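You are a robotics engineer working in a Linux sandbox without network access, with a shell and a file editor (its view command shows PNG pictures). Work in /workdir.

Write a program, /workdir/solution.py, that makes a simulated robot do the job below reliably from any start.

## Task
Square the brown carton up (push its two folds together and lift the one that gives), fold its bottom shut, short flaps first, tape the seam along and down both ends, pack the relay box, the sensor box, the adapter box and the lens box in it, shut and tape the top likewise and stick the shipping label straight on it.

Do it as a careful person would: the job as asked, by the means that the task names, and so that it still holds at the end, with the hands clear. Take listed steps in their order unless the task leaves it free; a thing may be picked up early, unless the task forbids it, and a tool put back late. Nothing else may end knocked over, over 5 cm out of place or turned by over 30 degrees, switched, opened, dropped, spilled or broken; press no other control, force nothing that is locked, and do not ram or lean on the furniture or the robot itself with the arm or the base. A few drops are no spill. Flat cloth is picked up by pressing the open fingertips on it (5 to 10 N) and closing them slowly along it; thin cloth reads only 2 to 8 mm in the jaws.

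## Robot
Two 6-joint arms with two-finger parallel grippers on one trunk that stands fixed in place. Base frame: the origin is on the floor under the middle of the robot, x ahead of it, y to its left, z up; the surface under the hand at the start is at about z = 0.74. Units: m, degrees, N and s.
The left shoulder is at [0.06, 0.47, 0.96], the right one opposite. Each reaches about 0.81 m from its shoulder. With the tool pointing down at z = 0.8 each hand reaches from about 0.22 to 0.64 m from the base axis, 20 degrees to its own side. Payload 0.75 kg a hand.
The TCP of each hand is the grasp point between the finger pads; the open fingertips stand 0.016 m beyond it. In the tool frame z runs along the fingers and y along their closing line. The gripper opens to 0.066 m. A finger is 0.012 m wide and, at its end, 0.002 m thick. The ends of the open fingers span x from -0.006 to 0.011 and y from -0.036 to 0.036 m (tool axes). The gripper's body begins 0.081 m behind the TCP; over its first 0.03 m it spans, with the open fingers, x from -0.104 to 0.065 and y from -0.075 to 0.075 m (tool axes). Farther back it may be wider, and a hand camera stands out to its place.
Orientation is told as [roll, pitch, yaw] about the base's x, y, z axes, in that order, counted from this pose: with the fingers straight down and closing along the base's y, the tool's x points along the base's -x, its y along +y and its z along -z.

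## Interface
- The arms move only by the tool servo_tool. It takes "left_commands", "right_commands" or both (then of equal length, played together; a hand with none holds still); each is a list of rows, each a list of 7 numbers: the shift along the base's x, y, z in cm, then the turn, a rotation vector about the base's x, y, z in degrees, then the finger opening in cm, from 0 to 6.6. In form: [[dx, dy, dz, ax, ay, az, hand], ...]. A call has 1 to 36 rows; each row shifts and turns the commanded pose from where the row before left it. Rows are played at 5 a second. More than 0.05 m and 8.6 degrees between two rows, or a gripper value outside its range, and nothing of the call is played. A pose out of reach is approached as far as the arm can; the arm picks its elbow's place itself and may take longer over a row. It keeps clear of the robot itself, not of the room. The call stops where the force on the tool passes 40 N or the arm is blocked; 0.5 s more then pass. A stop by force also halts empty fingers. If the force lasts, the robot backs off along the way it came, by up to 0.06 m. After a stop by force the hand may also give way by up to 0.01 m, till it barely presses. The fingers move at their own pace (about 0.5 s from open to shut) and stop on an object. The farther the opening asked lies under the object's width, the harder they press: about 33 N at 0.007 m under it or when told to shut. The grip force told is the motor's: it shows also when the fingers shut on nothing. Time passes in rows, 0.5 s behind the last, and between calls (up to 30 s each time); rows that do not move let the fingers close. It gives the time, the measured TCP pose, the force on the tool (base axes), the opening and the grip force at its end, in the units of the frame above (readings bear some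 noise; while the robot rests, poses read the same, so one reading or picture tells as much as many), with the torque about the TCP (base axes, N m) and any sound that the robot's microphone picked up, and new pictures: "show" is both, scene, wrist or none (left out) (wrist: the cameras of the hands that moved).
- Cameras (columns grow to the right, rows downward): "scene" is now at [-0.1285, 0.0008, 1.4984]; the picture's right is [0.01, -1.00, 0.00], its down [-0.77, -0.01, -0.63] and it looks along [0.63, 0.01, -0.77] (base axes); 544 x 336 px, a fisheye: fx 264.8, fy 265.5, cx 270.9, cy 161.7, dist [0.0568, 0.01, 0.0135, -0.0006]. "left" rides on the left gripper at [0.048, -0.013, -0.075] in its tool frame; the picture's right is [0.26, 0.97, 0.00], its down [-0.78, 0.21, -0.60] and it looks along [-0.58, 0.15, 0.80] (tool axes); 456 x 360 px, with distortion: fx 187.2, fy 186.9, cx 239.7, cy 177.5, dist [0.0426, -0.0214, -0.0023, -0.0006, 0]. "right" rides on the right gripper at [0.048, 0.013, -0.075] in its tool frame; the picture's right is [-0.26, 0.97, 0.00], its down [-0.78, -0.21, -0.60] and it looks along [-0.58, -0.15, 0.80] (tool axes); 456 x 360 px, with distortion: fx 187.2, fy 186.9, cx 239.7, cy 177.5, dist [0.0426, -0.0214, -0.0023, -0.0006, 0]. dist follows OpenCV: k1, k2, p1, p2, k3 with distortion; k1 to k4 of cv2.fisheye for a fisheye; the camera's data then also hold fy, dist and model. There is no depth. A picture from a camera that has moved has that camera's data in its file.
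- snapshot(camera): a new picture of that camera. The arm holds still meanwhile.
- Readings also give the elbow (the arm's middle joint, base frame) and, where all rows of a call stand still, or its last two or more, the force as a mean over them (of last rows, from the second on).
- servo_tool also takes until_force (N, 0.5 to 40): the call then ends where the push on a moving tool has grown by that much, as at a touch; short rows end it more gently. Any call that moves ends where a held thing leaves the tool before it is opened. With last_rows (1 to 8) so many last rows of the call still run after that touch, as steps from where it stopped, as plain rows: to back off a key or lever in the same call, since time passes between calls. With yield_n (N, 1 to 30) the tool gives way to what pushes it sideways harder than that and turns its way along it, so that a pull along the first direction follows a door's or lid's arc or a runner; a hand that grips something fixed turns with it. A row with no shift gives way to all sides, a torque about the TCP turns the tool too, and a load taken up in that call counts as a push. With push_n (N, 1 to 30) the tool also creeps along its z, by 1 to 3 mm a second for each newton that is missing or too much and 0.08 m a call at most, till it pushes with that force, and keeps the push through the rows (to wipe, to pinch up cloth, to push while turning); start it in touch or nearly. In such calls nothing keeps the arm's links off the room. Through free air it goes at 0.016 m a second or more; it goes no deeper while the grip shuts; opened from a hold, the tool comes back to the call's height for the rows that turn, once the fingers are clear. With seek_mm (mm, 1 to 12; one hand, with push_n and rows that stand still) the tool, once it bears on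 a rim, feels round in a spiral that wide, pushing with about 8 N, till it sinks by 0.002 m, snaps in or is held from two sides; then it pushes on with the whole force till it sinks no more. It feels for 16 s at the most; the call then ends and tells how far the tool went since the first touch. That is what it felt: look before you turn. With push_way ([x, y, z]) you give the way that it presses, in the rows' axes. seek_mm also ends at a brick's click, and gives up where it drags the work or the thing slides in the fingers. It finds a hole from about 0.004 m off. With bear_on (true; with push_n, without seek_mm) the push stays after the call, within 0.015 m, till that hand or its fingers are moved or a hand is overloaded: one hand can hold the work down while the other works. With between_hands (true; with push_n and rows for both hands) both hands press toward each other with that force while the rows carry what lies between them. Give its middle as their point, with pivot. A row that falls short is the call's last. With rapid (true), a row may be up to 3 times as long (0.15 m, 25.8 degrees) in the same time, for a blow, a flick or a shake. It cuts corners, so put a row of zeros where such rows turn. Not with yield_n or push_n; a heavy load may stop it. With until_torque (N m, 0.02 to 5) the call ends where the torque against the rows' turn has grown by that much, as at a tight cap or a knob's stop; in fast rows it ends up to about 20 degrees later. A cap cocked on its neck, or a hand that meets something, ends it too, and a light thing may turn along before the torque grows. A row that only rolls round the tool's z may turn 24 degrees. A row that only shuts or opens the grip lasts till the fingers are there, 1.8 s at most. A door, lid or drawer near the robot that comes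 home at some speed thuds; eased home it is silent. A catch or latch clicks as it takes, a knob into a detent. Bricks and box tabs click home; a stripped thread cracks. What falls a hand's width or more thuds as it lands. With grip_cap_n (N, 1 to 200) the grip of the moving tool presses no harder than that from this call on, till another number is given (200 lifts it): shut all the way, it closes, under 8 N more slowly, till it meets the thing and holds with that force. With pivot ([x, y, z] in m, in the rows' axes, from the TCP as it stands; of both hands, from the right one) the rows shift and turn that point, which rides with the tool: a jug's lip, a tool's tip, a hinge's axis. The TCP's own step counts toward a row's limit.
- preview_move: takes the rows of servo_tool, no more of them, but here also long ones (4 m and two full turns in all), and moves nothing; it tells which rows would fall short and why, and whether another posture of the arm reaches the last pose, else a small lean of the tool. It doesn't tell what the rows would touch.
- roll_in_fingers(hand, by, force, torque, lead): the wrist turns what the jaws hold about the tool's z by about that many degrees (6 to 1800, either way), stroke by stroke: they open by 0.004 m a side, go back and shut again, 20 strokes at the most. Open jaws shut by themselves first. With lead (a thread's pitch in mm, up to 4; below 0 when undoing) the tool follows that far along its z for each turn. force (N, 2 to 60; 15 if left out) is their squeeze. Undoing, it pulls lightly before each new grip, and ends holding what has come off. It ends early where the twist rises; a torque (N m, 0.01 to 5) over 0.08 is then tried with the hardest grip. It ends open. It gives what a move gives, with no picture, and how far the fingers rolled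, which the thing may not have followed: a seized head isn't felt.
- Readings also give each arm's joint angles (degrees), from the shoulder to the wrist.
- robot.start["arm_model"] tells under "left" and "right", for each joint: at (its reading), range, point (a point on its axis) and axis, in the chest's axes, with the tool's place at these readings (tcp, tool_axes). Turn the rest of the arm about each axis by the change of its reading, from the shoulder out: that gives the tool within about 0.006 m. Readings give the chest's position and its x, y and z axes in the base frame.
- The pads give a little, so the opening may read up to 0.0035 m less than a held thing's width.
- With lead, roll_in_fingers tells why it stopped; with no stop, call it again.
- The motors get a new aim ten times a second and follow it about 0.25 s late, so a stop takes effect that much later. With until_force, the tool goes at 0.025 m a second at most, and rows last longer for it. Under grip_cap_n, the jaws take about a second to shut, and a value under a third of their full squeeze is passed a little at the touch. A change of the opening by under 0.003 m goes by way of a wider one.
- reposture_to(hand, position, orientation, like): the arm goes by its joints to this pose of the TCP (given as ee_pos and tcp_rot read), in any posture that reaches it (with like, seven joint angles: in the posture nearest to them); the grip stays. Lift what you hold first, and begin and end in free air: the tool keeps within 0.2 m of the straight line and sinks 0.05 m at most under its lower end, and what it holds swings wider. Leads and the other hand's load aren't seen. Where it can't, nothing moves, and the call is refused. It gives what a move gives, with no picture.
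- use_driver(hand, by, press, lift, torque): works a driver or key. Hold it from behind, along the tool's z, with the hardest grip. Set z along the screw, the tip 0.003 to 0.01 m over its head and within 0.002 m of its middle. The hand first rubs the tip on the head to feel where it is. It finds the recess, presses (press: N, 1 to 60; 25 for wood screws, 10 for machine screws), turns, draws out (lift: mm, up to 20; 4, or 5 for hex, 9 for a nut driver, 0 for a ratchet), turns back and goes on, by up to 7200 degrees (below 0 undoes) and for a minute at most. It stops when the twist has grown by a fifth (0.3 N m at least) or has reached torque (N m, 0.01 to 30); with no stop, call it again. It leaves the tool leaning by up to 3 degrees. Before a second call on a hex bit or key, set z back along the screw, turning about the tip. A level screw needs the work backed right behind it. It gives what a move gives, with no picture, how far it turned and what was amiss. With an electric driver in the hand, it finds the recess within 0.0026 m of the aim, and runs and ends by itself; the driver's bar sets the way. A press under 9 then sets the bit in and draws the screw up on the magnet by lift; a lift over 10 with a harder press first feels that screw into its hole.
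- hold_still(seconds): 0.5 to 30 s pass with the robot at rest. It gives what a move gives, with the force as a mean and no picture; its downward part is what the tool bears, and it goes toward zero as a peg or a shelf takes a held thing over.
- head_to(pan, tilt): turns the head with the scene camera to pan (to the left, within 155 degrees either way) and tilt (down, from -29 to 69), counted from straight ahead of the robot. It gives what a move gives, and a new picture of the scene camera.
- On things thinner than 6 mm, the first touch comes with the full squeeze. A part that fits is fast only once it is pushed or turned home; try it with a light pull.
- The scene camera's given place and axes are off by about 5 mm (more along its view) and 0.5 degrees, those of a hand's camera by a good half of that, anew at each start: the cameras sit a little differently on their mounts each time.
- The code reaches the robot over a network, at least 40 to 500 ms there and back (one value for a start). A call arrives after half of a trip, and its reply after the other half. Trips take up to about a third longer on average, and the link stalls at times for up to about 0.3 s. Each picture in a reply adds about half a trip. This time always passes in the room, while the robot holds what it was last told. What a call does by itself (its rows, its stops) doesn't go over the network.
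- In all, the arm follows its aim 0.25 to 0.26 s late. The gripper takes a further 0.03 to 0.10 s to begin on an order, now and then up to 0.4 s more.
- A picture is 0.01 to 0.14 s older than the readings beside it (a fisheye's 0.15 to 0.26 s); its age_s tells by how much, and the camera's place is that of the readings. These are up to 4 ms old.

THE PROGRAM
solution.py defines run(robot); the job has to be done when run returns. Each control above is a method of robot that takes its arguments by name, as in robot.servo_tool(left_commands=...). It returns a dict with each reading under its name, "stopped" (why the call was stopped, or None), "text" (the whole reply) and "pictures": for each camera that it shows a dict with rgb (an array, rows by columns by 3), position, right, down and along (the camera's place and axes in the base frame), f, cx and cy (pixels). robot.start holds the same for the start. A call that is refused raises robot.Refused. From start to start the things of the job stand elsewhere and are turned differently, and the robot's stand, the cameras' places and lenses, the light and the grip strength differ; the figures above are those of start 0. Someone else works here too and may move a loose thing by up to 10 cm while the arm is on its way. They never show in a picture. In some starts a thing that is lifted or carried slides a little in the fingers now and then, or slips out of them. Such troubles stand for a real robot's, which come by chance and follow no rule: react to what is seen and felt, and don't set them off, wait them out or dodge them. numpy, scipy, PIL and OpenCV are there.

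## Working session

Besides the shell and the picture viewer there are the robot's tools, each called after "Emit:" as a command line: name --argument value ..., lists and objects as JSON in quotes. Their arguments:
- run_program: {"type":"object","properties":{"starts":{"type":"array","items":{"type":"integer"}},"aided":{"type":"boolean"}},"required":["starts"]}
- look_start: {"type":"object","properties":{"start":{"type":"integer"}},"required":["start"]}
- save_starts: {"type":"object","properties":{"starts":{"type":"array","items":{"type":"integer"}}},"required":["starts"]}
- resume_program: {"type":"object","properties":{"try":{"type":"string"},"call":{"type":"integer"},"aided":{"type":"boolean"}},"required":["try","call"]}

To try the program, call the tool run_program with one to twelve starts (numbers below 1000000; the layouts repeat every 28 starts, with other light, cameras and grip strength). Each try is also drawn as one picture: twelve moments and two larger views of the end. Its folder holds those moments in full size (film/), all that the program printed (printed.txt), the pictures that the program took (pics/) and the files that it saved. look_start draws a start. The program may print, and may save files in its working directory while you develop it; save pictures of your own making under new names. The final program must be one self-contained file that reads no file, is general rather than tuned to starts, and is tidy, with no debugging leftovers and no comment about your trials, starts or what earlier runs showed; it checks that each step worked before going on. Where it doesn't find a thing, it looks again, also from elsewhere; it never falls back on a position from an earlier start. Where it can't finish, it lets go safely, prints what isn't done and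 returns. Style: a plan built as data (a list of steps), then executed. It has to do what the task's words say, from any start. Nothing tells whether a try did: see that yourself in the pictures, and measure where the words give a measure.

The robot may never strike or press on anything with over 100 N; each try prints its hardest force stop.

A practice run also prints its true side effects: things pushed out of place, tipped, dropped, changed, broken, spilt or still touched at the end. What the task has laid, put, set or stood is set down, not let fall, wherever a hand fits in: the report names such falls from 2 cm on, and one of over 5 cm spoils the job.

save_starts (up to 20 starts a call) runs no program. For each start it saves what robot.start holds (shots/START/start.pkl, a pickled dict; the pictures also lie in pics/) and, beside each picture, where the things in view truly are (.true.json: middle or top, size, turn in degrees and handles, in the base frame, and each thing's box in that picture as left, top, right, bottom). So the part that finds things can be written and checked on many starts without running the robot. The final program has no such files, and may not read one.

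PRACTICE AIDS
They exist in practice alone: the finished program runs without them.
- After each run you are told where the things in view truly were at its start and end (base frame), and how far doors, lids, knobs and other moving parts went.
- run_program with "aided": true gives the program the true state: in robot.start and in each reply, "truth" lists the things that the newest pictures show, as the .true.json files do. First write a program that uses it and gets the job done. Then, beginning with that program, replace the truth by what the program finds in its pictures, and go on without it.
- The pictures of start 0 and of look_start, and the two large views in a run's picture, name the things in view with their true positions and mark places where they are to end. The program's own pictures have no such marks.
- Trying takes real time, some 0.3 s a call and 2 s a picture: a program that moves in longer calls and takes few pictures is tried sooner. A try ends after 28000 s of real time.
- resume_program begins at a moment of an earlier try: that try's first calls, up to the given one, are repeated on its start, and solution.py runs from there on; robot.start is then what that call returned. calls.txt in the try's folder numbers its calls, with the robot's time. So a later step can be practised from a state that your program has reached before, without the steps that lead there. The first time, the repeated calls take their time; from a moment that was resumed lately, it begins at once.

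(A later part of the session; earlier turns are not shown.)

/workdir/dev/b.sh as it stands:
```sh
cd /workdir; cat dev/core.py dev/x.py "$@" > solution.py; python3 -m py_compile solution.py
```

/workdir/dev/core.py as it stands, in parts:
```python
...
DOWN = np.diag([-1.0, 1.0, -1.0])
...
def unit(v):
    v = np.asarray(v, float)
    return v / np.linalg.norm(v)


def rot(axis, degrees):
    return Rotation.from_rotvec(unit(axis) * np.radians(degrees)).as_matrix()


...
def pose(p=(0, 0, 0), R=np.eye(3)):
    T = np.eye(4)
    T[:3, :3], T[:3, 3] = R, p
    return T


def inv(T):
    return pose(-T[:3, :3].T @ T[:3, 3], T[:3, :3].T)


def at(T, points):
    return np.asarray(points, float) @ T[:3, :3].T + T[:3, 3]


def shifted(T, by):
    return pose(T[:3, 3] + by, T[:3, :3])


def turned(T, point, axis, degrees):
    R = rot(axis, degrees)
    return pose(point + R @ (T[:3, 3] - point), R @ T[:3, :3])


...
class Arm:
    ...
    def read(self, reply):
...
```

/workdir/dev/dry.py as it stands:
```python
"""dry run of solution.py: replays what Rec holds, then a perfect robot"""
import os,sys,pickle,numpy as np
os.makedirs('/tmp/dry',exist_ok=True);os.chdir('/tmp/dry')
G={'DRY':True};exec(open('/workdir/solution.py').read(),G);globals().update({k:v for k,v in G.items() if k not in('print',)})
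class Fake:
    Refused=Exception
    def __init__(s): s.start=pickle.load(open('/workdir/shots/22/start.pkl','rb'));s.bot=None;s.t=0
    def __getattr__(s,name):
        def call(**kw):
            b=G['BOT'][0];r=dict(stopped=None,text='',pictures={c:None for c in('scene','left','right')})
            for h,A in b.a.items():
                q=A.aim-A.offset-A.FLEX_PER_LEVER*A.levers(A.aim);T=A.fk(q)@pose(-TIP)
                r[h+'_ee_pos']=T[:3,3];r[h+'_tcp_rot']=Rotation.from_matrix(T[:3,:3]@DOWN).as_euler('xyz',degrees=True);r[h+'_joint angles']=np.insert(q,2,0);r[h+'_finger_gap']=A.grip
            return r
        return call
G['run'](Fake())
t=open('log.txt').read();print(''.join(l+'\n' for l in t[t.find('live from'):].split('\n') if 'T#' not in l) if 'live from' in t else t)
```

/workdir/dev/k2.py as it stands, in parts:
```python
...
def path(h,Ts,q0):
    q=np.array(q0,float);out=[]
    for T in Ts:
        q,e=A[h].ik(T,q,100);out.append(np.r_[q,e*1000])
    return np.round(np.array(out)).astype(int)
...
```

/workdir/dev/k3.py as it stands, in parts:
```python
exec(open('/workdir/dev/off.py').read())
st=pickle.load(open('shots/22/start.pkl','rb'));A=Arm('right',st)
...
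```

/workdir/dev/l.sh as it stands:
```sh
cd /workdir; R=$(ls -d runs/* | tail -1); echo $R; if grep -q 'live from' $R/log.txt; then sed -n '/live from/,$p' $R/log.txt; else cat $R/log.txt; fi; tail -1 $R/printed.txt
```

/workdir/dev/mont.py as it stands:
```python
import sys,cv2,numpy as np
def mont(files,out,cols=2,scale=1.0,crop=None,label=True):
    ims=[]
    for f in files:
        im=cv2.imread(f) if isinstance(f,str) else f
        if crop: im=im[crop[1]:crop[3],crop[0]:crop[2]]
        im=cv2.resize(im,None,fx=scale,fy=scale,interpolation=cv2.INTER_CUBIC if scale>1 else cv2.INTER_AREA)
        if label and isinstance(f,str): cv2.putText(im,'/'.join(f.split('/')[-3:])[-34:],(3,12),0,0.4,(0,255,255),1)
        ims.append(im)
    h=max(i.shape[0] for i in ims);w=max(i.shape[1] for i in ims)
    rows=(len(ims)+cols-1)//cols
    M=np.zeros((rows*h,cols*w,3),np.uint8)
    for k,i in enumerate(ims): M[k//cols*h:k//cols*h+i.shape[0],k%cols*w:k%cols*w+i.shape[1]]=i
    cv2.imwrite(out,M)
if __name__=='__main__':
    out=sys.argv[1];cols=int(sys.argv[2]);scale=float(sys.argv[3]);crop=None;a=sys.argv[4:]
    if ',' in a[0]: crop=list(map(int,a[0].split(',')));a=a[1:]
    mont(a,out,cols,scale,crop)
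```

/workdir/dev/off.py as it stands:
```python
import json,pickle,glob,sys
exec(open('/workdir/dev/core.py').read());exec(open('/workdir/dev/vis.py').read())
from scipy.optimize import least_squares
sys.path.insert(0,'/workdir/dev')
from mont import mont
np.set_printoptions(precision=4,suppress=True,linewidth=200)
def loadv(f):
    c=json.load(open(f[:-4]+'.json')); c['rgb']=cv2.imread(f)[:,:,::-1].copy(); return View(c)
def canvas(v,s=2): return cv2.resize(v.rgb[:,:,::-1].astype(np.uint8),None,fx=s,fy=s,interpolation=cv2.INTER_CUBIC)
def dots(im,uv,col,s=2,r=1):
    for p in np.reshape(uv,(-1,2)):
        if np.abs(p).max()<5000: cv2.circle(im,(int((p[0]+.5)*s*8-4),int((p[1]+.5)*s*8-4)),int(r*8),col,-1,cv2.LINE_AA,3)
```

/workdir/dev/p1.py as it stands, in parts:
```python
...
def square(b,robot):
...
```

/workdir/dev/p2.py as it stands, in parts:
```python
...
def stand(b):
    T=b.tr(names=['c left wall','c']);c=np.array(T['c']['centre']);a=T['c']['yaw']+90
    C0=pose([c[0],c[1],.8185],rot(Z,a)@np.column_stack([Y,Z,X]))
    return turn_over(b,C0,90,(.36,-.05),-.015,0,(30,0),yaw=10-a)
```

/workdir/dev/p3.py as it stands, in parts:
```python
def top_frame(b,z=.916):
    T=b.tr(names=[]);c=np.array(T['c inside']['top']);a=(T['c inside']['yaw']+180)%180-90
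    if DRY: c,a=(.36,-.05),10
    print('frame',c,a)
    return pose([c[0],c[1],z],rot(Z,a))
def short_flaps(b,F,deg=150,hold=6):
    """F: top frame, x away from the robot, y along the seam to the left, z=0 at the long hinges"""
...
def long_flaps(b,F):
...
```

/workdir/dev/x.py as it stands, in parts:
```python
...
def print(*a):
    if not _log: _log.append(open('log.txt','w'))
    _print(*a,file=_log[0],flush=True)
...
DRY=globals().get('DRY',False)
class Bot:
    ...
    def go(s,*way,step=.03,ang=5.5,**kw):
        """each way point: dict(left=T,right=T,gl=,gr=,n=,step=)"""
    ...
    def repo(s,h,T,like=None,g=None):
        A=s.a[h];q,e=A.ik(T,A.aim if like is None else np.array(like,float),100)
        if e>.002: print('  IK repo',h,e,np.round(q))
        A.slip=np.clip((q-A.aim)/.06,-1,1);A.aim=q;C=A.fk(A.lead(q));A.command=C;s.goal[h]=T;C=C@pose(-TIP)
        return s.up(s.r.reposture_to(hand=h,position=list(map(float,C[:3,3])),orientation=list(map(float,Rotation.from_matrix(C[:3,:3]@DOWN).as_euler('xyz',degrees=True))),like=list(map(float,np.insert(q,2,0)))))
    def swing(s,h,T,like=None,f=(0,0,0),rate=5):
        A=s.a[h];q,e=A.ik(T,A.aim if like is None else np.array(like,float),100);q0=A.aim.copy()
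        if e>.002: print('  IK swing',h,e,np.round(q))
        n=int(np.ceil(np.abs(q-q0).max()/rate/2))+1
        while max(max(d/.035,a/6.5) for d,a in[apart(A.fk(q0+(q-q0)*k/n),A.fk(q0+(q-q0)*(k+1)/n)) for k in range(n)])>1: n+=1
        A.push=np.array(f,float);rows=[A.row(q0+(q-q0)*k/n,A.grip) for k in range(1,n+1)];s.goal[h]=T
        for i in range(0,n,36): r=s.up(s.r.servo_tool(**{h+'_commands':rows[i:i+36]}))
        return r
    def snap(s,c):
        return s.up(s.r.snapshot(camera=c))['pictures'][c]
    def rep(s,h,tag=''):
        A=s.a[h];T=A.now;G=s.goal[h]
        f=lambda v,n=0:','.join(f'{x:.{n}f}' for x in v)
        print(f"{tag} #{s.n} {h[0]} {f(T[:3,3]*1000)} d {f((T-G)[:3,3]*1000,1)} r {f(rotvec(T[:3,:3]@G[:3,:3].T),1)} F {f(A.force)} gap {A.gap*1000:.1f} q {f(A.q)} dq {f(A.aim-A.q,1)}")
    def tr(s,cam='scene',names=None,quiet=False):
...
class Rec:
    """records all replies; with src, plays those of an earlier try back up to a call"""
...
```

```bash
cd /workdir
cat > dev/p4.py <<'E'
def gun_pose(b):
    t=b.tr(names=['gun'])['red tape gun'];R=rot(Z,t['yaw'])
    return pose(np.array(t['centre'])+R@[.1415,-.0495,0],R)
def gun_true(b,tag=''):
    t=b.tr(names=['c inside','c left wall','c front bottom','c back bottom']).get('red tape gun')
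    if t is None: print('no gun');return
    T=inv(b.R.now);print(tag,'gun c',(at(T,t['centre'])*1000).round(1),'h',(at(T,t['handles'][0])*1000).round(1),'tilt',t['tilt'],'yaw',t['yaw'],t['centre'],'gap',round(b.R.gap*1000,1))
def grip(gam,gx=-.19,gz=-.016): return pose([gx,.031,gz],rot(Y,-gam)@rot(Z,180)@DOWN)
def take_gun(b,G):
    H=G@grip(5)
    b.repo('right',shifted(H,Z*.08),like=[20,27,113,0,40,-160])
    b.go(dict(right=shifted(H,Z*.06),gr=.045),dict(right=H,step=.02),dict(gr=0,n=4));b.rep('right');gun_true(b)
    nose=at(G,[.012,0,-.029])
    b.go(*[dict(right=turned(G,nose,G[:3,1],a)@grip(5+a),fr=Z*2) for a in np.linspace(0,52,8)[1:]]);gun_true(b)
    b.go(dict(right=shifted(b.goal['right'],Z*.04),fr=Z*4.5));gun_true(b)
def held(b):
    """gun frame in the tool frame, from truth (roll about its x taken from the tool)"""
    t=b.tr(names=[],quiet=True)['red tape gun'];T=inv(b.R.now)
    if DRY: return inv(grip(52))
    c,h=at(T,t['centre']),at(T,t['handles'][0]);d=c-h;d[1]=0;x=unit(d)
    R=np.column_stack([x,-Y,np.cross(x,-Y)]);p=c+R@[.1415,-.0495,0]
    print('held gamma',np.degrees(np.arctan2(x[2],x[0])).round(1),p,inv(pose(p,R))[:3,3])
    return pose(p,R)
def gun_at(s,h,phi):
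    f=np.radians(phi);x=-(Z*np.cos(f)-Y*np.sin(f));y=-Y*np.cos(f)-Z*np.sin(f)
    return pose([0,s,h],np.column_stack([x,y,np.cross(x,y)]))
def tape(b,F):
    K=grip(52)
    def W(s,h,phi,fy=0,fz=0,**k): return dict(right=F@gun_at(s,h+.0035,phi)@K,fr=Z*(4.5-fz)+F[:3,1]*fy,**k)
    def look(tag): b.rep('right',tag);gun_true(b);b.snap('left')
    b.swing('right',W(-.19,.0,20)['right'],like=[20,-10,110,20,50,10],f=Z*4.5);b.rep('right')
    b.go(W(-.15,-.04,20));K=inv(held(b));b.go(W(-.135,-.04,20));look('before')
    b.go(W(-.1205,-.04,20,step=.005),W(-.1195,-.04,20,4,n=3));look('wall')
    b.go(W(-.1195,-.005,20,4,step=.008));look('up')
    b.go(W(-.116,.0075,20,3,3,n=2),W(-.105,.011,22,2,5,n=2),W(-.06,.011,25,2,6,step=.01));look('top')
    b.go(W(.03,.011,25,2,6,step=.015));look('mid')
    return W,look
E
cat > dev/m.py <<'E'
def run(robot):
    robot=Rec(robot,'021_start22',55)
    b=Bot(robot)
    square(b,robot)
    C=stand(b)
    F=top_frame(b)
    short_flaps(b,F)
    long_flaps(b,F)
    G=gun_pose(b)
    take_gun(b,G)
    F=top_frame(b)
    tape(b,F)
E
sh dev/b.sh dev/p[1234].py dev/m.py; python3 dev/dry.py | grep -v 'gun c'
```

```text
live from here
 #58 r 412,-336,753 d -0.0,-0.0,-0.0 r -0.0,0.0,0.0 F -1,0,-8 gap 0.0 q 22,24,119,-3,32,-161 dq 0.0,0.0,-0.0,0.0,0.0,0.0
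frame (0.36, -0.05) 10
 #65 r 425,-327,1087 d 0.0,-0.0,-0.0 r -0.0,-0.0,0.0 F -1,0,-8 gap 0.0 q 14,-20,112,17,48,4 dq 0.0,0.0,-0.0,0.0,0.0,0.0
before #68 r 416,-273,1047 d 0.0,-0.0,-0.0 r -0.0,-0.0,0.0 F -1,0,-8 gap 0.0 q 26,-17,118,8,38,19 dq 0.0,0.0,-0.0,0.0,0.0,0.0
wall #71 r 413,-258,1047 d 0.0,-0.0,-0.0 r -0.0,-0.0,0.0 F -1,0,-8 gap 0.0 q 29,-16,117,5,37,24 dq 0.0,0.0,-0.0,0.0,0.0,0.0
up #74 r 413,-258,1082 d 0.0,-0.0,-0.0 r -0.0,-0.0,0.0 F -1,0,-8 gap 0.0 q 29,-17,111,4,44,24 dq 0.0,0.0,-0.0,0.0,0.0,0.0
top #77 r 405,-213,1090 d 0.0,-0.0,-0.0 r -0.0,-0.0,0.0 F -1,0,-8 gap 0.0 q 35,-15,109,3,42,33 dq 0.0,0.0,-0.0,0.0,0.0,0.0
mid #80 r 389,-124,1090 d 0.0,-0.0,-0.0 r -0.0,-0.0,0.0 F -1,0,-8 gap 0.0 q 50,-6,99,-12,43,54 dq 0.0,0.0,-0.0,0.0,0.0,0.0
```

```bash
cd /workdir && sed -i "s/shifted(b.goal\['right'\],Z\*.04),fr=Z\*4.5/shifted(b.goal['right'],Z*.1),fr=Z*4.5/" dev/p4.py; sh dev/b.sh dev/p[1234].py dev/m.py; python3 dev/dry.py | grep -c IK
```

```text
0
```

Emit:
resume_program --try "021_start22" --call 55 --aided true

```text
start 22: the program ran to its end; ended at 135 s after 27 calls; force stops 0; side effects: ship carton back bottom is still touched; ship carton front bottom is still touched; ship gun is still touched; picture: runs/026_start22/film.png
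truly, at the start (base frame, m): brown carton middle [0.41, 0.03, 0.742], turned -90.0 degrees; relay box middle [0.47, 0.22, 0.755], turned 3.0 degrees; brown carton inside top [0.365, 0.03, 0.818], turned -90.0 degrees; sensor box middle [0.335, 0.22, 0.756], turned -2.0 degrees; adapter box middle [0.605, 0.08, 0.757], turned -86.0 degrees; lens box middle [0.595, 0.21, 0.762], turned -5.0 degrees; shipping label middle [0.635, -0.115, 0.815], turned -90.0 degrees; brown carton back bottom flap middle [0.321, -0.12, 0.751], turned to 0.0 degrees (shut 90.0, open 0.0); brown carton back wall middle [0.41, -0.12, 0.751], turned to 178.0 degrees (shut 90.0, open 0.0); brown carton front bottom flap middle [0.321, 0.03, 0.742], turned to 0.0 degrees (shut 90.0, open 0.0); brown carton left bottom flap middle [0.325, 0.06, 0.748], turned to 0.0 degrees (shut 90.0, open 0.0); brown carton back top flap middle [0.499, -0.12, 0.751], turned to 0.0 degrees (shut 90.0, open 0.0); brown carton left wall middle [0.41, 0.06, 0.748], turned to 2.0 degrees (shut 90.0, open 0.0); brown carton front top flap middle [0.499, 0.03, 0.742], turned to 0.0 degrees (shut 90.0, open 0.0); brown carton left top flap middle [0.495, 0.06, 0.748], turned to 0.0 degrees (shut 90.0, open 0.0); red tape gun middle [0.459, -0.313, 0.769], turned 5.0 degrees
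truly, at the end (base frame, m): brown carton middle [0.296, -0.055, 0.866], turned -76.0 degrees; relay box middle [0.47, 0.22, 0.755], turned 3.0 degrees; brown carton inside top [0.371, -0.036, 0.911], turned -76.0 degrees; sensor box middle [0.335, 0.22, 0.756], turned -2.0 degrees; adapter box middle [0.605, 0.08, 0.757], turned -86.0 degrees; lens box middle [0.595, 0.21, 0.762], turned -5.0 degrees; shipping label middle [0.635, -0.115, 0.815], turned -90.0 degrees; brown carton left bottom flap middle [0.355, 0.034, 0.913], turned to 89.9 degrees (shut 90.0, open 0.0); brown carton left wall middle [0.344, 0.071, 0.866], turned to 92.4 degrees (shut 90.0, open 0.0); red tape gun middle [0.407, -0.14, 1.064], turned 111.0 degrees; brown carton back bottom flap middle [0.407, -0.02, 0.917], turned to 90.2 degrees (shut 90.0, open 0.0); brown carton front bottom flap middle [0.333, -0.046, 0.917], turned to 90.2 degrees (shut 90.0, open 0.0); brown carton back wall middle [0.444, -0.011, 0.866], turned to 87.6 degrees (shut 90.0, open 0.0); brown carton left top flap middle [0.344, 0.071, 0.781], turned to -0.0 degrees (shut 90.0, open 0.0); brown carton front top flap middle [0.299, -0.054, 0.778], turned to 3.6 degrees (shut 90.0, open 0.0); label feeder middle [0.661, -0.115, 0.777], turned -90.0 degrees
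truly, parts that move: brown carton back bottom flap turns from 90 (shut) to 0 (open) degrees: 0 at the start, 0 to 90.3 on the way, 90.2 at the end; brown carton back wall turns from 90 (shut) to 0 (open) degrees: 178 at the start, 87.6 to 178 on the way, 87.6 at the end; brown carton front bottom flap turns from 90 (shut) to 0 (open) degrees: 0 at the start, 0 to 90.3 on the way, 90.2 at the end; brown carton left bottom flap turns from 90 (shut) to 0 (open) degrees: 0 at the start, 0 to 90 on the way, 89.9 at the end; brown carton back top flap turns from 90 (shut) to 0 (open) degrees: 0 at the start, 0 to 0 on the way, 0 at the end; brown carton left wall turns from 90 (shut) to 0 (open) degrees: 2 at the start, 2 to 92.4 on the way, 92.4 at the end; brown carton front top flap turns from 90 (shut) to 0 (open) degrees: 0 at the start, 0 to 3.8 on the way, 3.6 at the end; brown carton left top flap turns from 90 (shut) to 0 (open) degrees: 0 at the start, 0 to 0 on the way, -0 at the end
```

```bash
cd /workdir && sh dev/l.sh; R=$(ls -d runs/* | tail -1); python3 dev/mont.py view/a.png 4 1.0 $(ls $R/pics/*left.png | tail -5) $(ls $R/pics/*scene.png | tail -7)
```

```text
runs/026_start22
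------- live from here
   T#55 c:[0.298, -0.054, 0.866] y-76 t90 bbF:90 btF:0 bw:88 fbF:90 lbF:90 ltF:-0 lw:92 rbF:90 rw:92
   T#56 red tape gun:[0.462, -0.314, 0.769] y3 t0
 #58 r 414,-336,752 d -1.0,-0.6,-1.2 r 0.0,0.2,-0.0 F 1,2,8 gap 21.8 q 22,25,119,-3,32,-159 dq 0.1,-0.1,-0.1,-0.2,0.0,0.3
   T#59 bbF:90 fbF:90 c inside:[0.372, -0.036, 0.911] y-76 tNone lw:92
 gun c [ 50.8 -20.1 -13. ] h [-41.8  -3.9 -20.8] tilt 0 yaw 3.0 [0.462, -0.313, 0.769] gap 21.8
   T#61 bbF:90 fbF:90 c inside:[0.372, -0.036, 0.911] y-76 tNone lw:92
 gun c [ 41.6 -22.   22.8] h [-16.9  -5.4 -50. ] tilt 47 yaw 2.0 [0.542, -0.307, 0.884] gap 21.8
   T#63 bbF:90 fbF:90 c inside:[0.372, -0.036, 0.911] y-76 tNone lw:92
 gun c [ 40.3 -22.3  22.6] h [-18.5  -5.7 -49.8] tilt 46 yaw 2.0 [0.543, -0.307, 0.987] gap 21.8
   T#64 
frame [ 0.372 -0.036  0.911] 14.0
 #65 r 457,-308,1090 d 0.6,-0.3,2.5 r -0.2,-0.4,-0.0 F 15,4,2 gap 21.8 q 15,-13,105,20,49,-1 dq -0.1,0.1,0.3,0.5,-0.0,-0.2
held gamma 51.6 [0.1248 0.0381 0.1374] [-0.1852  0.0381 -0.0125]
before #68 r 441,-261,1042 d 0.6,-0.5,1.5 r 0.2,-0.2,0.1 F 13,4,-1 gap 21.8 q 24,-11,114,15,37,8 dq 0.2,0.1,0.1,-0.5,-0.0,0.7
   T#69 bbF:90 fbF:90 c inside:[0.372, -0.036, 0.911] y-76 tNone lw:92
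 gun c [ 37.2 -10.9  26.5] h [-21.3   6.  -47. ] tilt 90 yaw 104.0 [0.428, -0.259, 0.997] gap 21.8
wall #71 r 438,-243,1045 d 0.5,2.5,4.4 r -0.1,-1.0,0.8 F -11,-8,-9 gap 21.8 q 28,-11,113,11,36,13 dq -0.3,0.2,0.4,0.1,0.2,0.7
   T#72 bbF:90 fbF:90 c inside:[0.372, -0.036, 0.911] y-76 tNone lw:92
 gun c [ 36.9 -11.4  26.2] h [-20.8   6.  -47.5] tilt 91 yaw 102.0 [0.425, -0.242, 1.0] gap 21.8
up #74 r 435,-242,1077 d -1.8,3.2,1.3 r -0.4,-0.6,1.2 F 2,-1,-12 gap 21.8 q 28,-12,107,10,42,15 dq -0.5,0.1,-0.0,-0.0,0.2,1.0
   T#75 bbF:90 fbF:90 c inside:[0.372, -0.036, 0.911] y-76 tNone lw:92
 gun c [ 37.2 -11.7  25.7] h [-20.8   6.2 -47.5] tilt 90 yaw 104.0 [0.422, -0.242, 1.032] gap 21.8
  ! 77 ['heard: rip']
top #77 r 435,-219,1091 d 9.5,-18.1,9.1 r -2.6,-3.3,0.3 F -3,-20,6 gap 24.3 q 31,-11,105,8,41,20 dq 2.0,1.1,0.2,2.0,-0.2,2.9
   T#78 bbF:90 fbF:90 c inside:[0.372, -0.036, 0.911] y-76 tNone lw:92
 gun c [ 36.8 -18.9  21.3] h [-23.1  11.1 -46.3] tilt 90 yaw 109.0 [0.423, -0.225, 1.047] gap 24.3
  ! 80 ['stopped in row 6 (right hand): the arm was blocked; the commanded pose is now the measured one']
mid #80 r 428,-141,1107 d 0.0,0.0,0.0 r 0.0,0.0,0.0 F 3,6,-1 gap 22.4 q 44,-4,97,-9,40,36 dq 0.0,0.0,0.0,0.0,0.0,0.0
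   T#81 bbF:90 fbF:90 c inside:[0.37, -0.036, 0.911] y-76 tNone lw:92
 gun c [44.3 -4.6 15.3] h [-25.5   6.  -48.3] tilt 88 yaw 115.0 [0.406, -0.139, 1.065] gap 22.4
```

View /workdir/view/a.png

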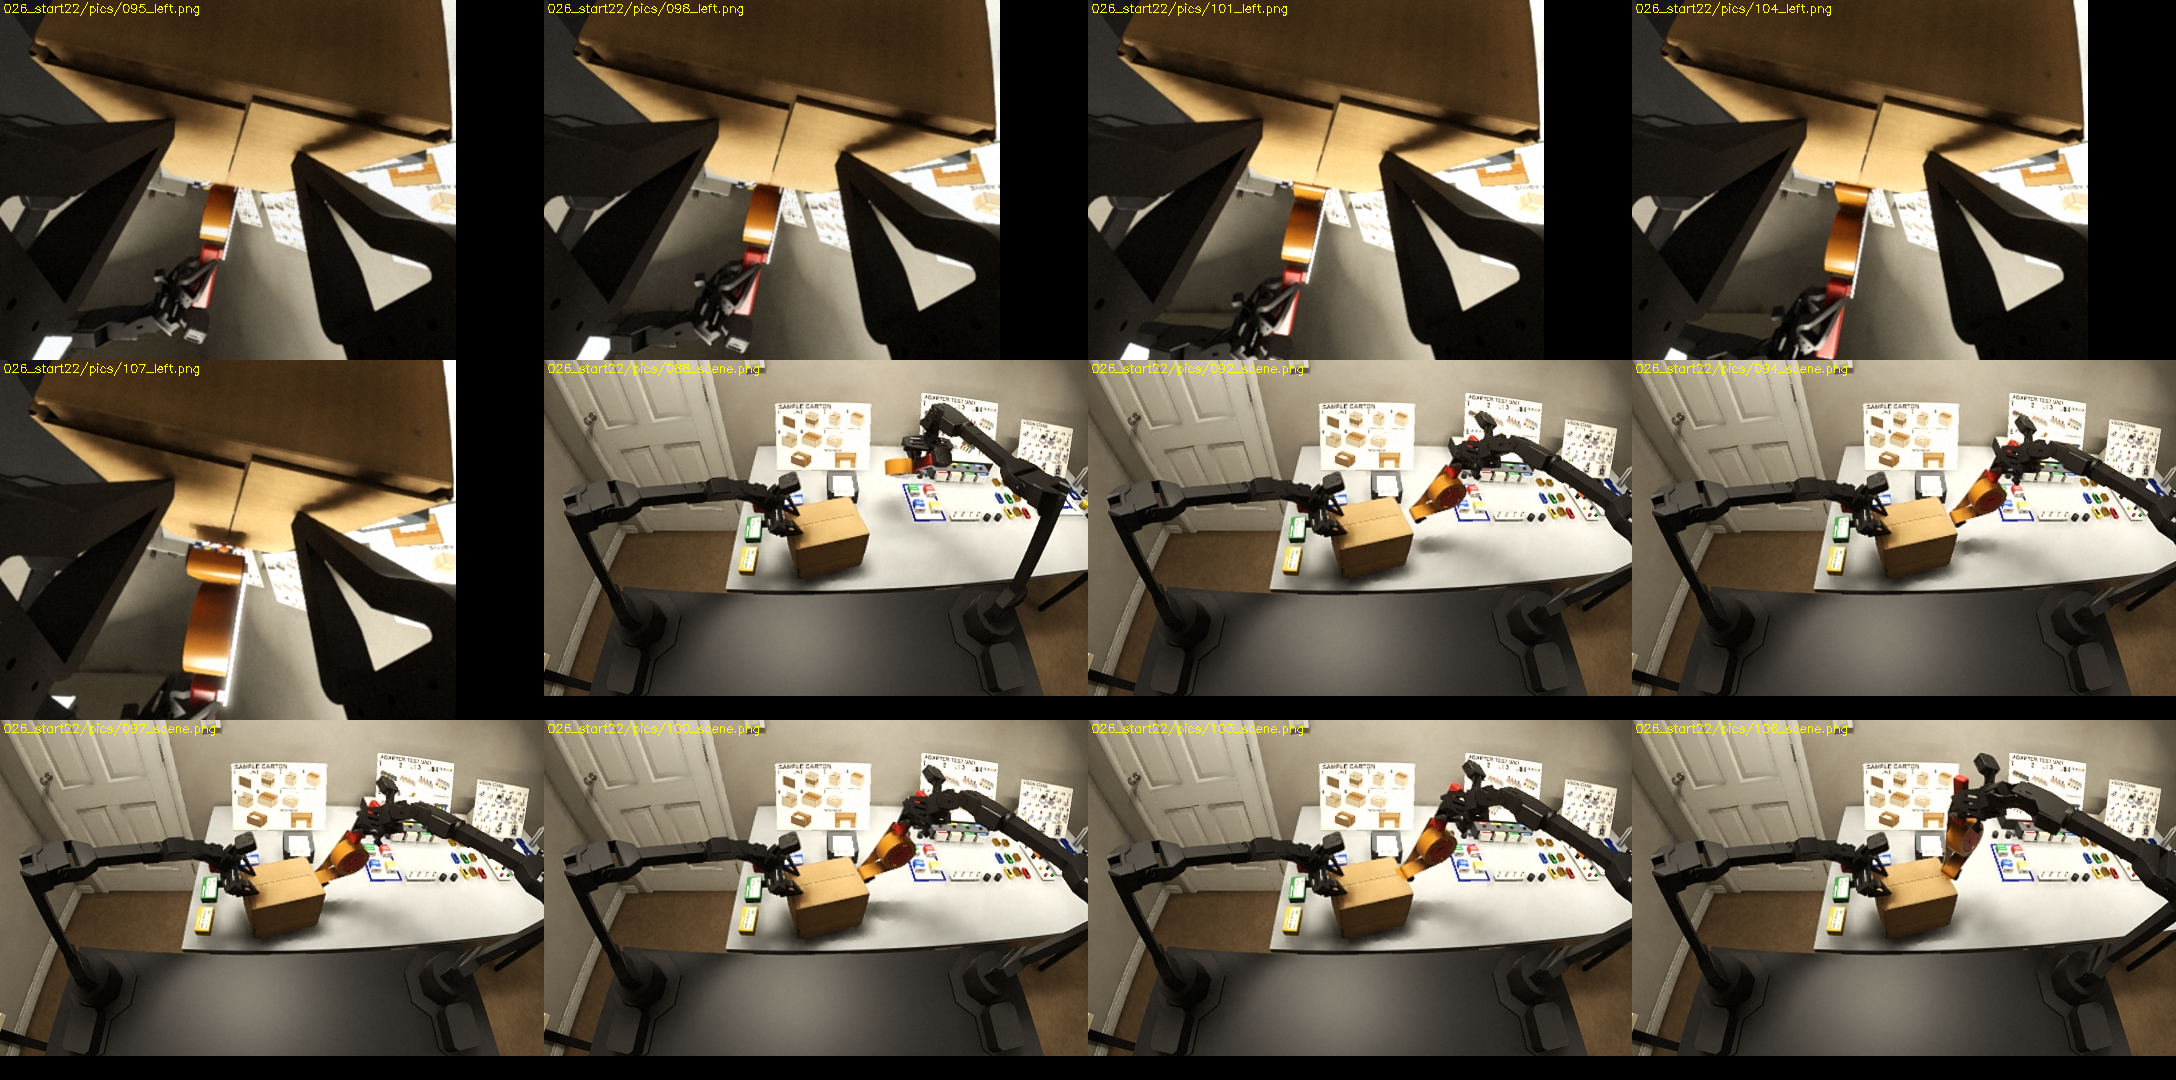

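```bash
cd /workdir && cat > dev/z.py <<'E'
"""z.py RUN COLS SIZE file:cx:cy:w[:gamma] ... (hand pictures are turned upright)"""
import cv2,numpy as np,sys,glob
sys.path.insert(0,'/workdir/dev')
from mont import mont
run=sorted(glob.glob(f'/workdir/runs/{sys.argv[1]}*'))[-1];s=int(sys.argv[3]);ims=[]
for a in sys.argv[4:]:
    a=a.split(':');f=glob.glob(f'{run}/pics/{a[0]}*.png')[0];cx,cy,w=map(int,a[1:4]);g=float(a[4]) if len(a)>4 else .8
    im=cv2.getRectSubPix(cv2.imread(f),(w,w),(cx,cy));im=cv2.resize((255*(im/255.)**g).astype(np.uint8),(s,s),interpolation=cv2.INTER_CUBIC)
    if 'scene' not in f: im=im[::-1,::-1].copy()
    cv2.putText(im,a[0],(3,12),0,.45,(0,255,0));ims.append(im)
mont(ims,'/workdir/view/a.png',int(sys.argv[2]))
E
python3 dev/z.py 026 4 420 097:335:150:70 100:335:150:70 103:330:150:70 106:325:150:70 098:222:200:70 101:222:200:70 104:222:200:70 107:218:200:90
```

```text
(no output)
```

View /workdir/view/a.png

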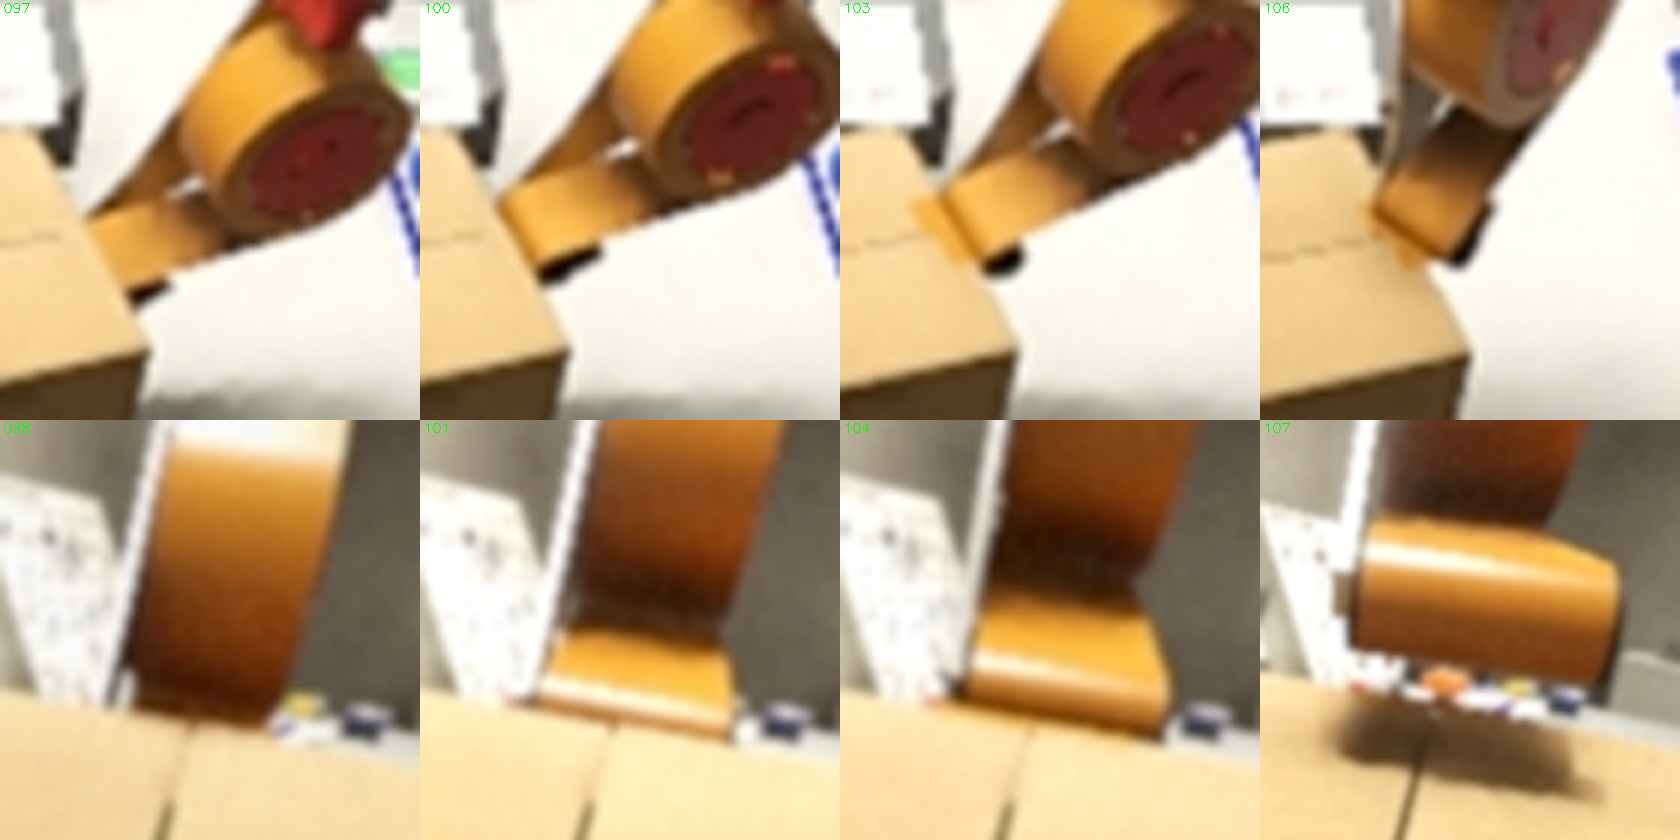

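```bash
cd /workdir && python3 - <<'E'
s=open('dev/p4.py').read()
i=s.index("    b.go(W(-.1195,-.005,20,4,step=.008))")
s=s[:i]+"""    b.go(W(-.1195,-.02,20,4,step=.008));look('up')
    b.go(W(-.14,.0,20,step=.008));look('away')
    b.go(W(-.15,.04,10,step=.008));look('away2')
    b.go(W(-.1,.04,10,step=.008));look('over')
    b.go(W(-.06,.04,15,step=.008));look('over2')
    b.go(W(-.04,.012,20,step=.008),W(-.04,.011,20,0,4,n=2));look('down')
    b.go(W(.01,.011,20,0,4,step=.008));look('roll')
    return W,look
"""
open('dev/p4.py','w').write(s)
E
sed -i "s/Rec(robot,'021_start22',55)/Rec(robot,'026_start22',73)/" dev/m.py; sed -n '69,75p' runs/026_start22/calls.txt; sh dev/b.sh dev/p[1234].py dev/m.py; python3 dev/dry.py | grep -v 'gun c'
```

```text
69 126.6 s snapshot
70 126.7 s snapshot
71 128.5 s servo_tool
72 128.5 s snapshot
73 128.6 s snapshot
74 130.2 s servo_tool
75 130.2 s snapshot
live from here
up #74 r 413,-258,1067 d 0.0,-0.0,-0.0 r -0.0,-0.0,0.0 F -11,-8,-9 gap 0.0 q 29,-17,114,4,41,24 dq 0.0,0.0,-0.0,0.0,0.0,0.0
away #77 r 416,-278,1087 d 0.0,-0.0,-0.0 r -0.0,-0.0,0.0 F -11,-8,-9 gap 0.0 q 25,-18,111,8,46,19 dq 0.0,0.0,-0.0,0.0,0.0,0.0
away2 #80 r 413,-258,1141 d 0.0,-0.0,0.0 r -0.0,-0.0,-0.0 F -11,-8,-9 gap 0.0 q 35,-14,96,-9,60,30 dq 0.0,0.0,-0.0,0.0,0.0,-0.0
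over #83 r 404,-208,1141 d 0.0,-0.0,0.0 r -0.0,-0.0,-0.0 F -11,-8,-9 gap 0.0 q 44,-10,91,-15,62,40 dq 0.0,0.0,-0.0,0.0,0.0,0.0
over2 #86 r 400,-184,1135 d 0.0,-0.0,0.0 r -0.0,-0.0,-0.0 F -11,-8,-9 gap 0.0 q 45,-9,92,-13,58,43 dq 0.0,0.0,-0.0,0.0,0.0,0.0
down #89 r 399,-179,1098 d 0.0,-0.0,0.0 r -0.0,-0.0,0.0 F -11,-8,-9 gap 0.0 q 44,-10,102,-9,47,44 dq 0.0,0.0,-0.0,0.0,0.0,0.0
roll #92 r 390,-130,1098 d 0.0,-0.0,0.0 r -0.0,-0.0,0.0 F -11,-8,-9 gap 0.0 q 51,-5,95,-15,49,53 dq 0.0,0.0,-0.0,0.0,0.0,0.0
```

Emit:
resume_program --try "026_start22" --call 73 --aided true

```text
start 22: the program ran to its end; ended at 143 s after 21 calls; force stops 0; side effects: ship carton back bottom is still touched; ship carton front bottom is still touched; ship gun is still touched; picture: runs/027_start22/film.png
truly, at the start (base frame, m): brown carton middle [0.41, 0.03, 0.742], turned -90.0 degrees; relay box middle [0.47, 0.22, 0.755], turned 3.0 degrees; brown carton inside top [0.365, 0.03, 0.818], turned -90.0 degrees; sensor box middle [0.335, 0.22, 0.756], turned -2.0 degrees; adapter box middle [0.605, 0.08, 0.757], turned -86.0 degrees; lens box middle [0.595, 0.21, 0.762], turned -5.0 degrees; shipping label middle [0.635, -0.115, 0.815], turned -90.0 degrees; brown carton back bottom flap middle [0.321, -0.12, 0.751], turned to 0.0 degrees (shut 90.0, open 0.0); brown carton back wall middle [0.41, -0.12, 0.751], turned to 178.0 degrees (shut 90.0, open 0.0); brown carton front bottom flap middle [0.321, 0.03, 0.742], turned to 0.0 degrees (shut 90.0, open 0.0); brown carton left bottom flap middle [0.325, 0.06, 0.748], turned to 0.0 degrees (shut 90.0, open 0.0); brown carton back top flap middle [0.499, -0.12, 0.751], turned to 0.0 degrees (shut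 90.0, open 0.0); brown carton left wall middle [0.41, 0.06, 0.748], turned to 2.0 degrees (shut 90.0, open 0.0); brown carton front top flap middle [0.499, 0.03, 0.742], turned to 0.0 degrees (shut 90.0, open 0.0); brown carton left top flap middle [0.495, 0.06, 0.748], turned to 0.0 degrees (shut 90.0, open 0.0); red tape gun middle [0.459, -0.313, 0.769], turned 5.0 degrees
truly, at the end (base frame, m): brown carton middle [0.298, -0.055, 0.866], turned -76.0 degrees; relay box middle [0.47, 0.22, 0.755], turned 3.0 degrees; brown carton inside top [0.372, -0.036, 0.911], turned -76.0 degrees; sensor box middle [0.335, 0.22, 0.756], turned -2.0 degrees; adapter box middle [0.605, 0.08, 0.757], turned -86.0 degrees; lens box middle [0.595, 0.21, 0.762], turned -5.0 degrees; shipping label middle [0.635, -0.115, 0.815], turned -90.0 degrees; brown carton left bottom flap middle [0.356, 0.034, 0.913], turned to 90.0 degrees (shut 90.0, open 0.0); brown carton left wall middle [0.345, 0.071, 0.866], turned to 92.4 degrees (shut 90.0, open 0.0); red tape gun middle [0.391, -0.118, 1.046], turned 104.0 degrees; brown carton back bottom flap middle [0.408, -0.02, 0.917], turned to 90.3 degrees (shut 90.0, open 0.0); brown carton front bottom flap middle [0.335, -0.045, 0.917], turned to 90.3 degrees (shut 90.0, open 0.0); brown carton back wall middle [0.445, -0.011, 0.866], turned to 87.6 degrees (shut 90.0, open 0.0); brown carton left top flap middle [0.345, 0.071, 0.781], turned to -0.0 degrees (shut 90.0, open 0.0); brown carton front top flap middle [0.299, -0.054, 0.778], turned to 2.4 degrees (shut 90.0, open 0.0); label feeder middle [0.661, -0.115, 0.777], turned -90.0 degrees
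truly, parts that move: brown carton back bottom flap turns from 90 (shut) to 0 (open) degrees: 0 at the start, 0 to 90.3 on the way, 90.3 at the end; brown carton back wall turns from 90 (shut) to 0 (open) degrees: 178 at the start, 87.6 to 178 on the way, 87.6 at the end; brown carton front bottom flap turns from 90 (shut) to 0 (open) degrees: 0 at the start, 0 to 90.3 on the way, 90.3 at the end; brown carton left bottom flap turns from 90 (shut) to 0 (open) degrees: 0 at the start, 0 to 90 on the way, 90 at the end; brown carton back top flap turns from 90 (shut) to 0 (open) degrees: 0 at the start, 0 to 0 on the way, 0 at the end; brown carton left wall turns from 90 (shut) to 0 (open) degrees: 2 at the start, 2 to 92.4 on the way, 92.4 at the end; brown carton front top flap turns from 90 (shut) to 0 (open) degrees: 0 at the start, 0 to 2.7 on the way, 2.4 at the end; brown carton left top flap turns from 90 (shut) to 0 (open) degrees: 0 at the start, 0 to 0 on the way, -0 at the end
```

```bash
cd /workdir && sh dev/l.sh | grep -v 'T#'; R=$(ls -d runs/* | tail -1); python3 dev/z.py 027 4 420 $(for f in $(ls $R/pics/*scene.png | tail -7); do echo $(basename $f .png):320:145:90; done) $(for f in $(ls $R/pics/*left.png | tail -5); do echo $(basename $f .png):220:195:110; done)
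```

```text
runs/027_start22
------- live from here
up #74 r 436,-242,1062 d -1.5,2.9,1.2 r -0.3,-0.7,1.2 F 3,-1,-14 gap 21.8 q 28,-11,110,11,39,13 dq -0.3,0.2,-0.1,-0.3,0.3,1.4
 gun c [ 37.5 -11.3  25.5] h [-20.7   6.6 -47.5] tilt 91 yaw 104.0 [0.422, -0.242, 1.017] gap 21.8
away #77 r 442,-265,1082 d 0.4,-0.2,1.3 r -0.1,-0.3,0.3 F 1,2,-12 gap 21.8 q 23,-13,107,14,44,10 dq 0.1,0.1,0.1,-0.1,0.0,0.6
 gun c [ 37.2 -11.8  25.7] h [-21.4   6.3 -46.9] tilt 90 yaw 103.0 [0.429, -0.265, 1.037] gap 21.8
away2 #80 r 436,-247,1138 d -0.9,-0.5,3.2 r 0.6,-0.4,-0.0 F -8,-8,-14 gap 21.8 q 32,-11,93,-4,58,23 dq 0.2,0.5,-0.2,-0.4,0.3,0.1
 gun c [ 37.  -11.   24.3] h [-20.8   6.5 -49. ] tilt 90 yaw 101.0 [0.424, -0.253, 1.095] gap 21.8
over #83 r 424,-198,1140 d -0.9,-0.3,4.6 r 0.3,-0.5,-0.2 F -8,-10,-14 gap 21.8 q 41,-7,89,-11,59,33 dq -0.2,0.4,0.2,0.4,-0.0,-0.4
 gun c [ 37.9 -10.8  25.5] h [-19.4   6.4 -48.3] tilt 91 yaw 100.0 [0.412, -0.204, 1.095] gap 21.8
over2 #86 r 419,-174,1131 d -0.4,-0.5,2.5 r 0.3,-0.4,-0.1 F 1,0,3 gap 21.8 q 43,-6,90,-8,55,36 dq -0.1,0.3,-0.1,0.2,0.2,-0.3
 gun c [ 38.3 -10.6  25.4] h [-19.7   6.6 -48.3] tilt 90 yaw 102.0 [0.405, -0.176, 1.086] gap 21.8
down #89 r 417,-168,1092 d -0.7,-0.1,0.3 r 0.0,0.3,-0.1 F 8,7,-0 gap 21.8 q 41,-7,99,-3,46,36 dq 0.0,-0.0,0.2,-0.2,-0.4,-0.0
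 gun c [ 38.9 -11.3  26.2] h [-19.1   6.4 -47.3] tilt 90 yaw 105.0 [0.402, -0.167, 1.046] gap 21.8
roll #92 r 406,-120,1091 d 0.5,-0.3,-0.1 r 0.2,0.3,-0.6 F -8,-10,-9 gap 21.8 q 48,-2,94,-10,47,47 dq 0.0,-0.1,0.1,0.2,-0.2,-0.8
 gun c [ 39.4 -11.2  26.8] h [-18.8   5.9 -46.9] tilt 90 yaw 104.0 [0.391, -0.118, 1.045] gap 21.8
```

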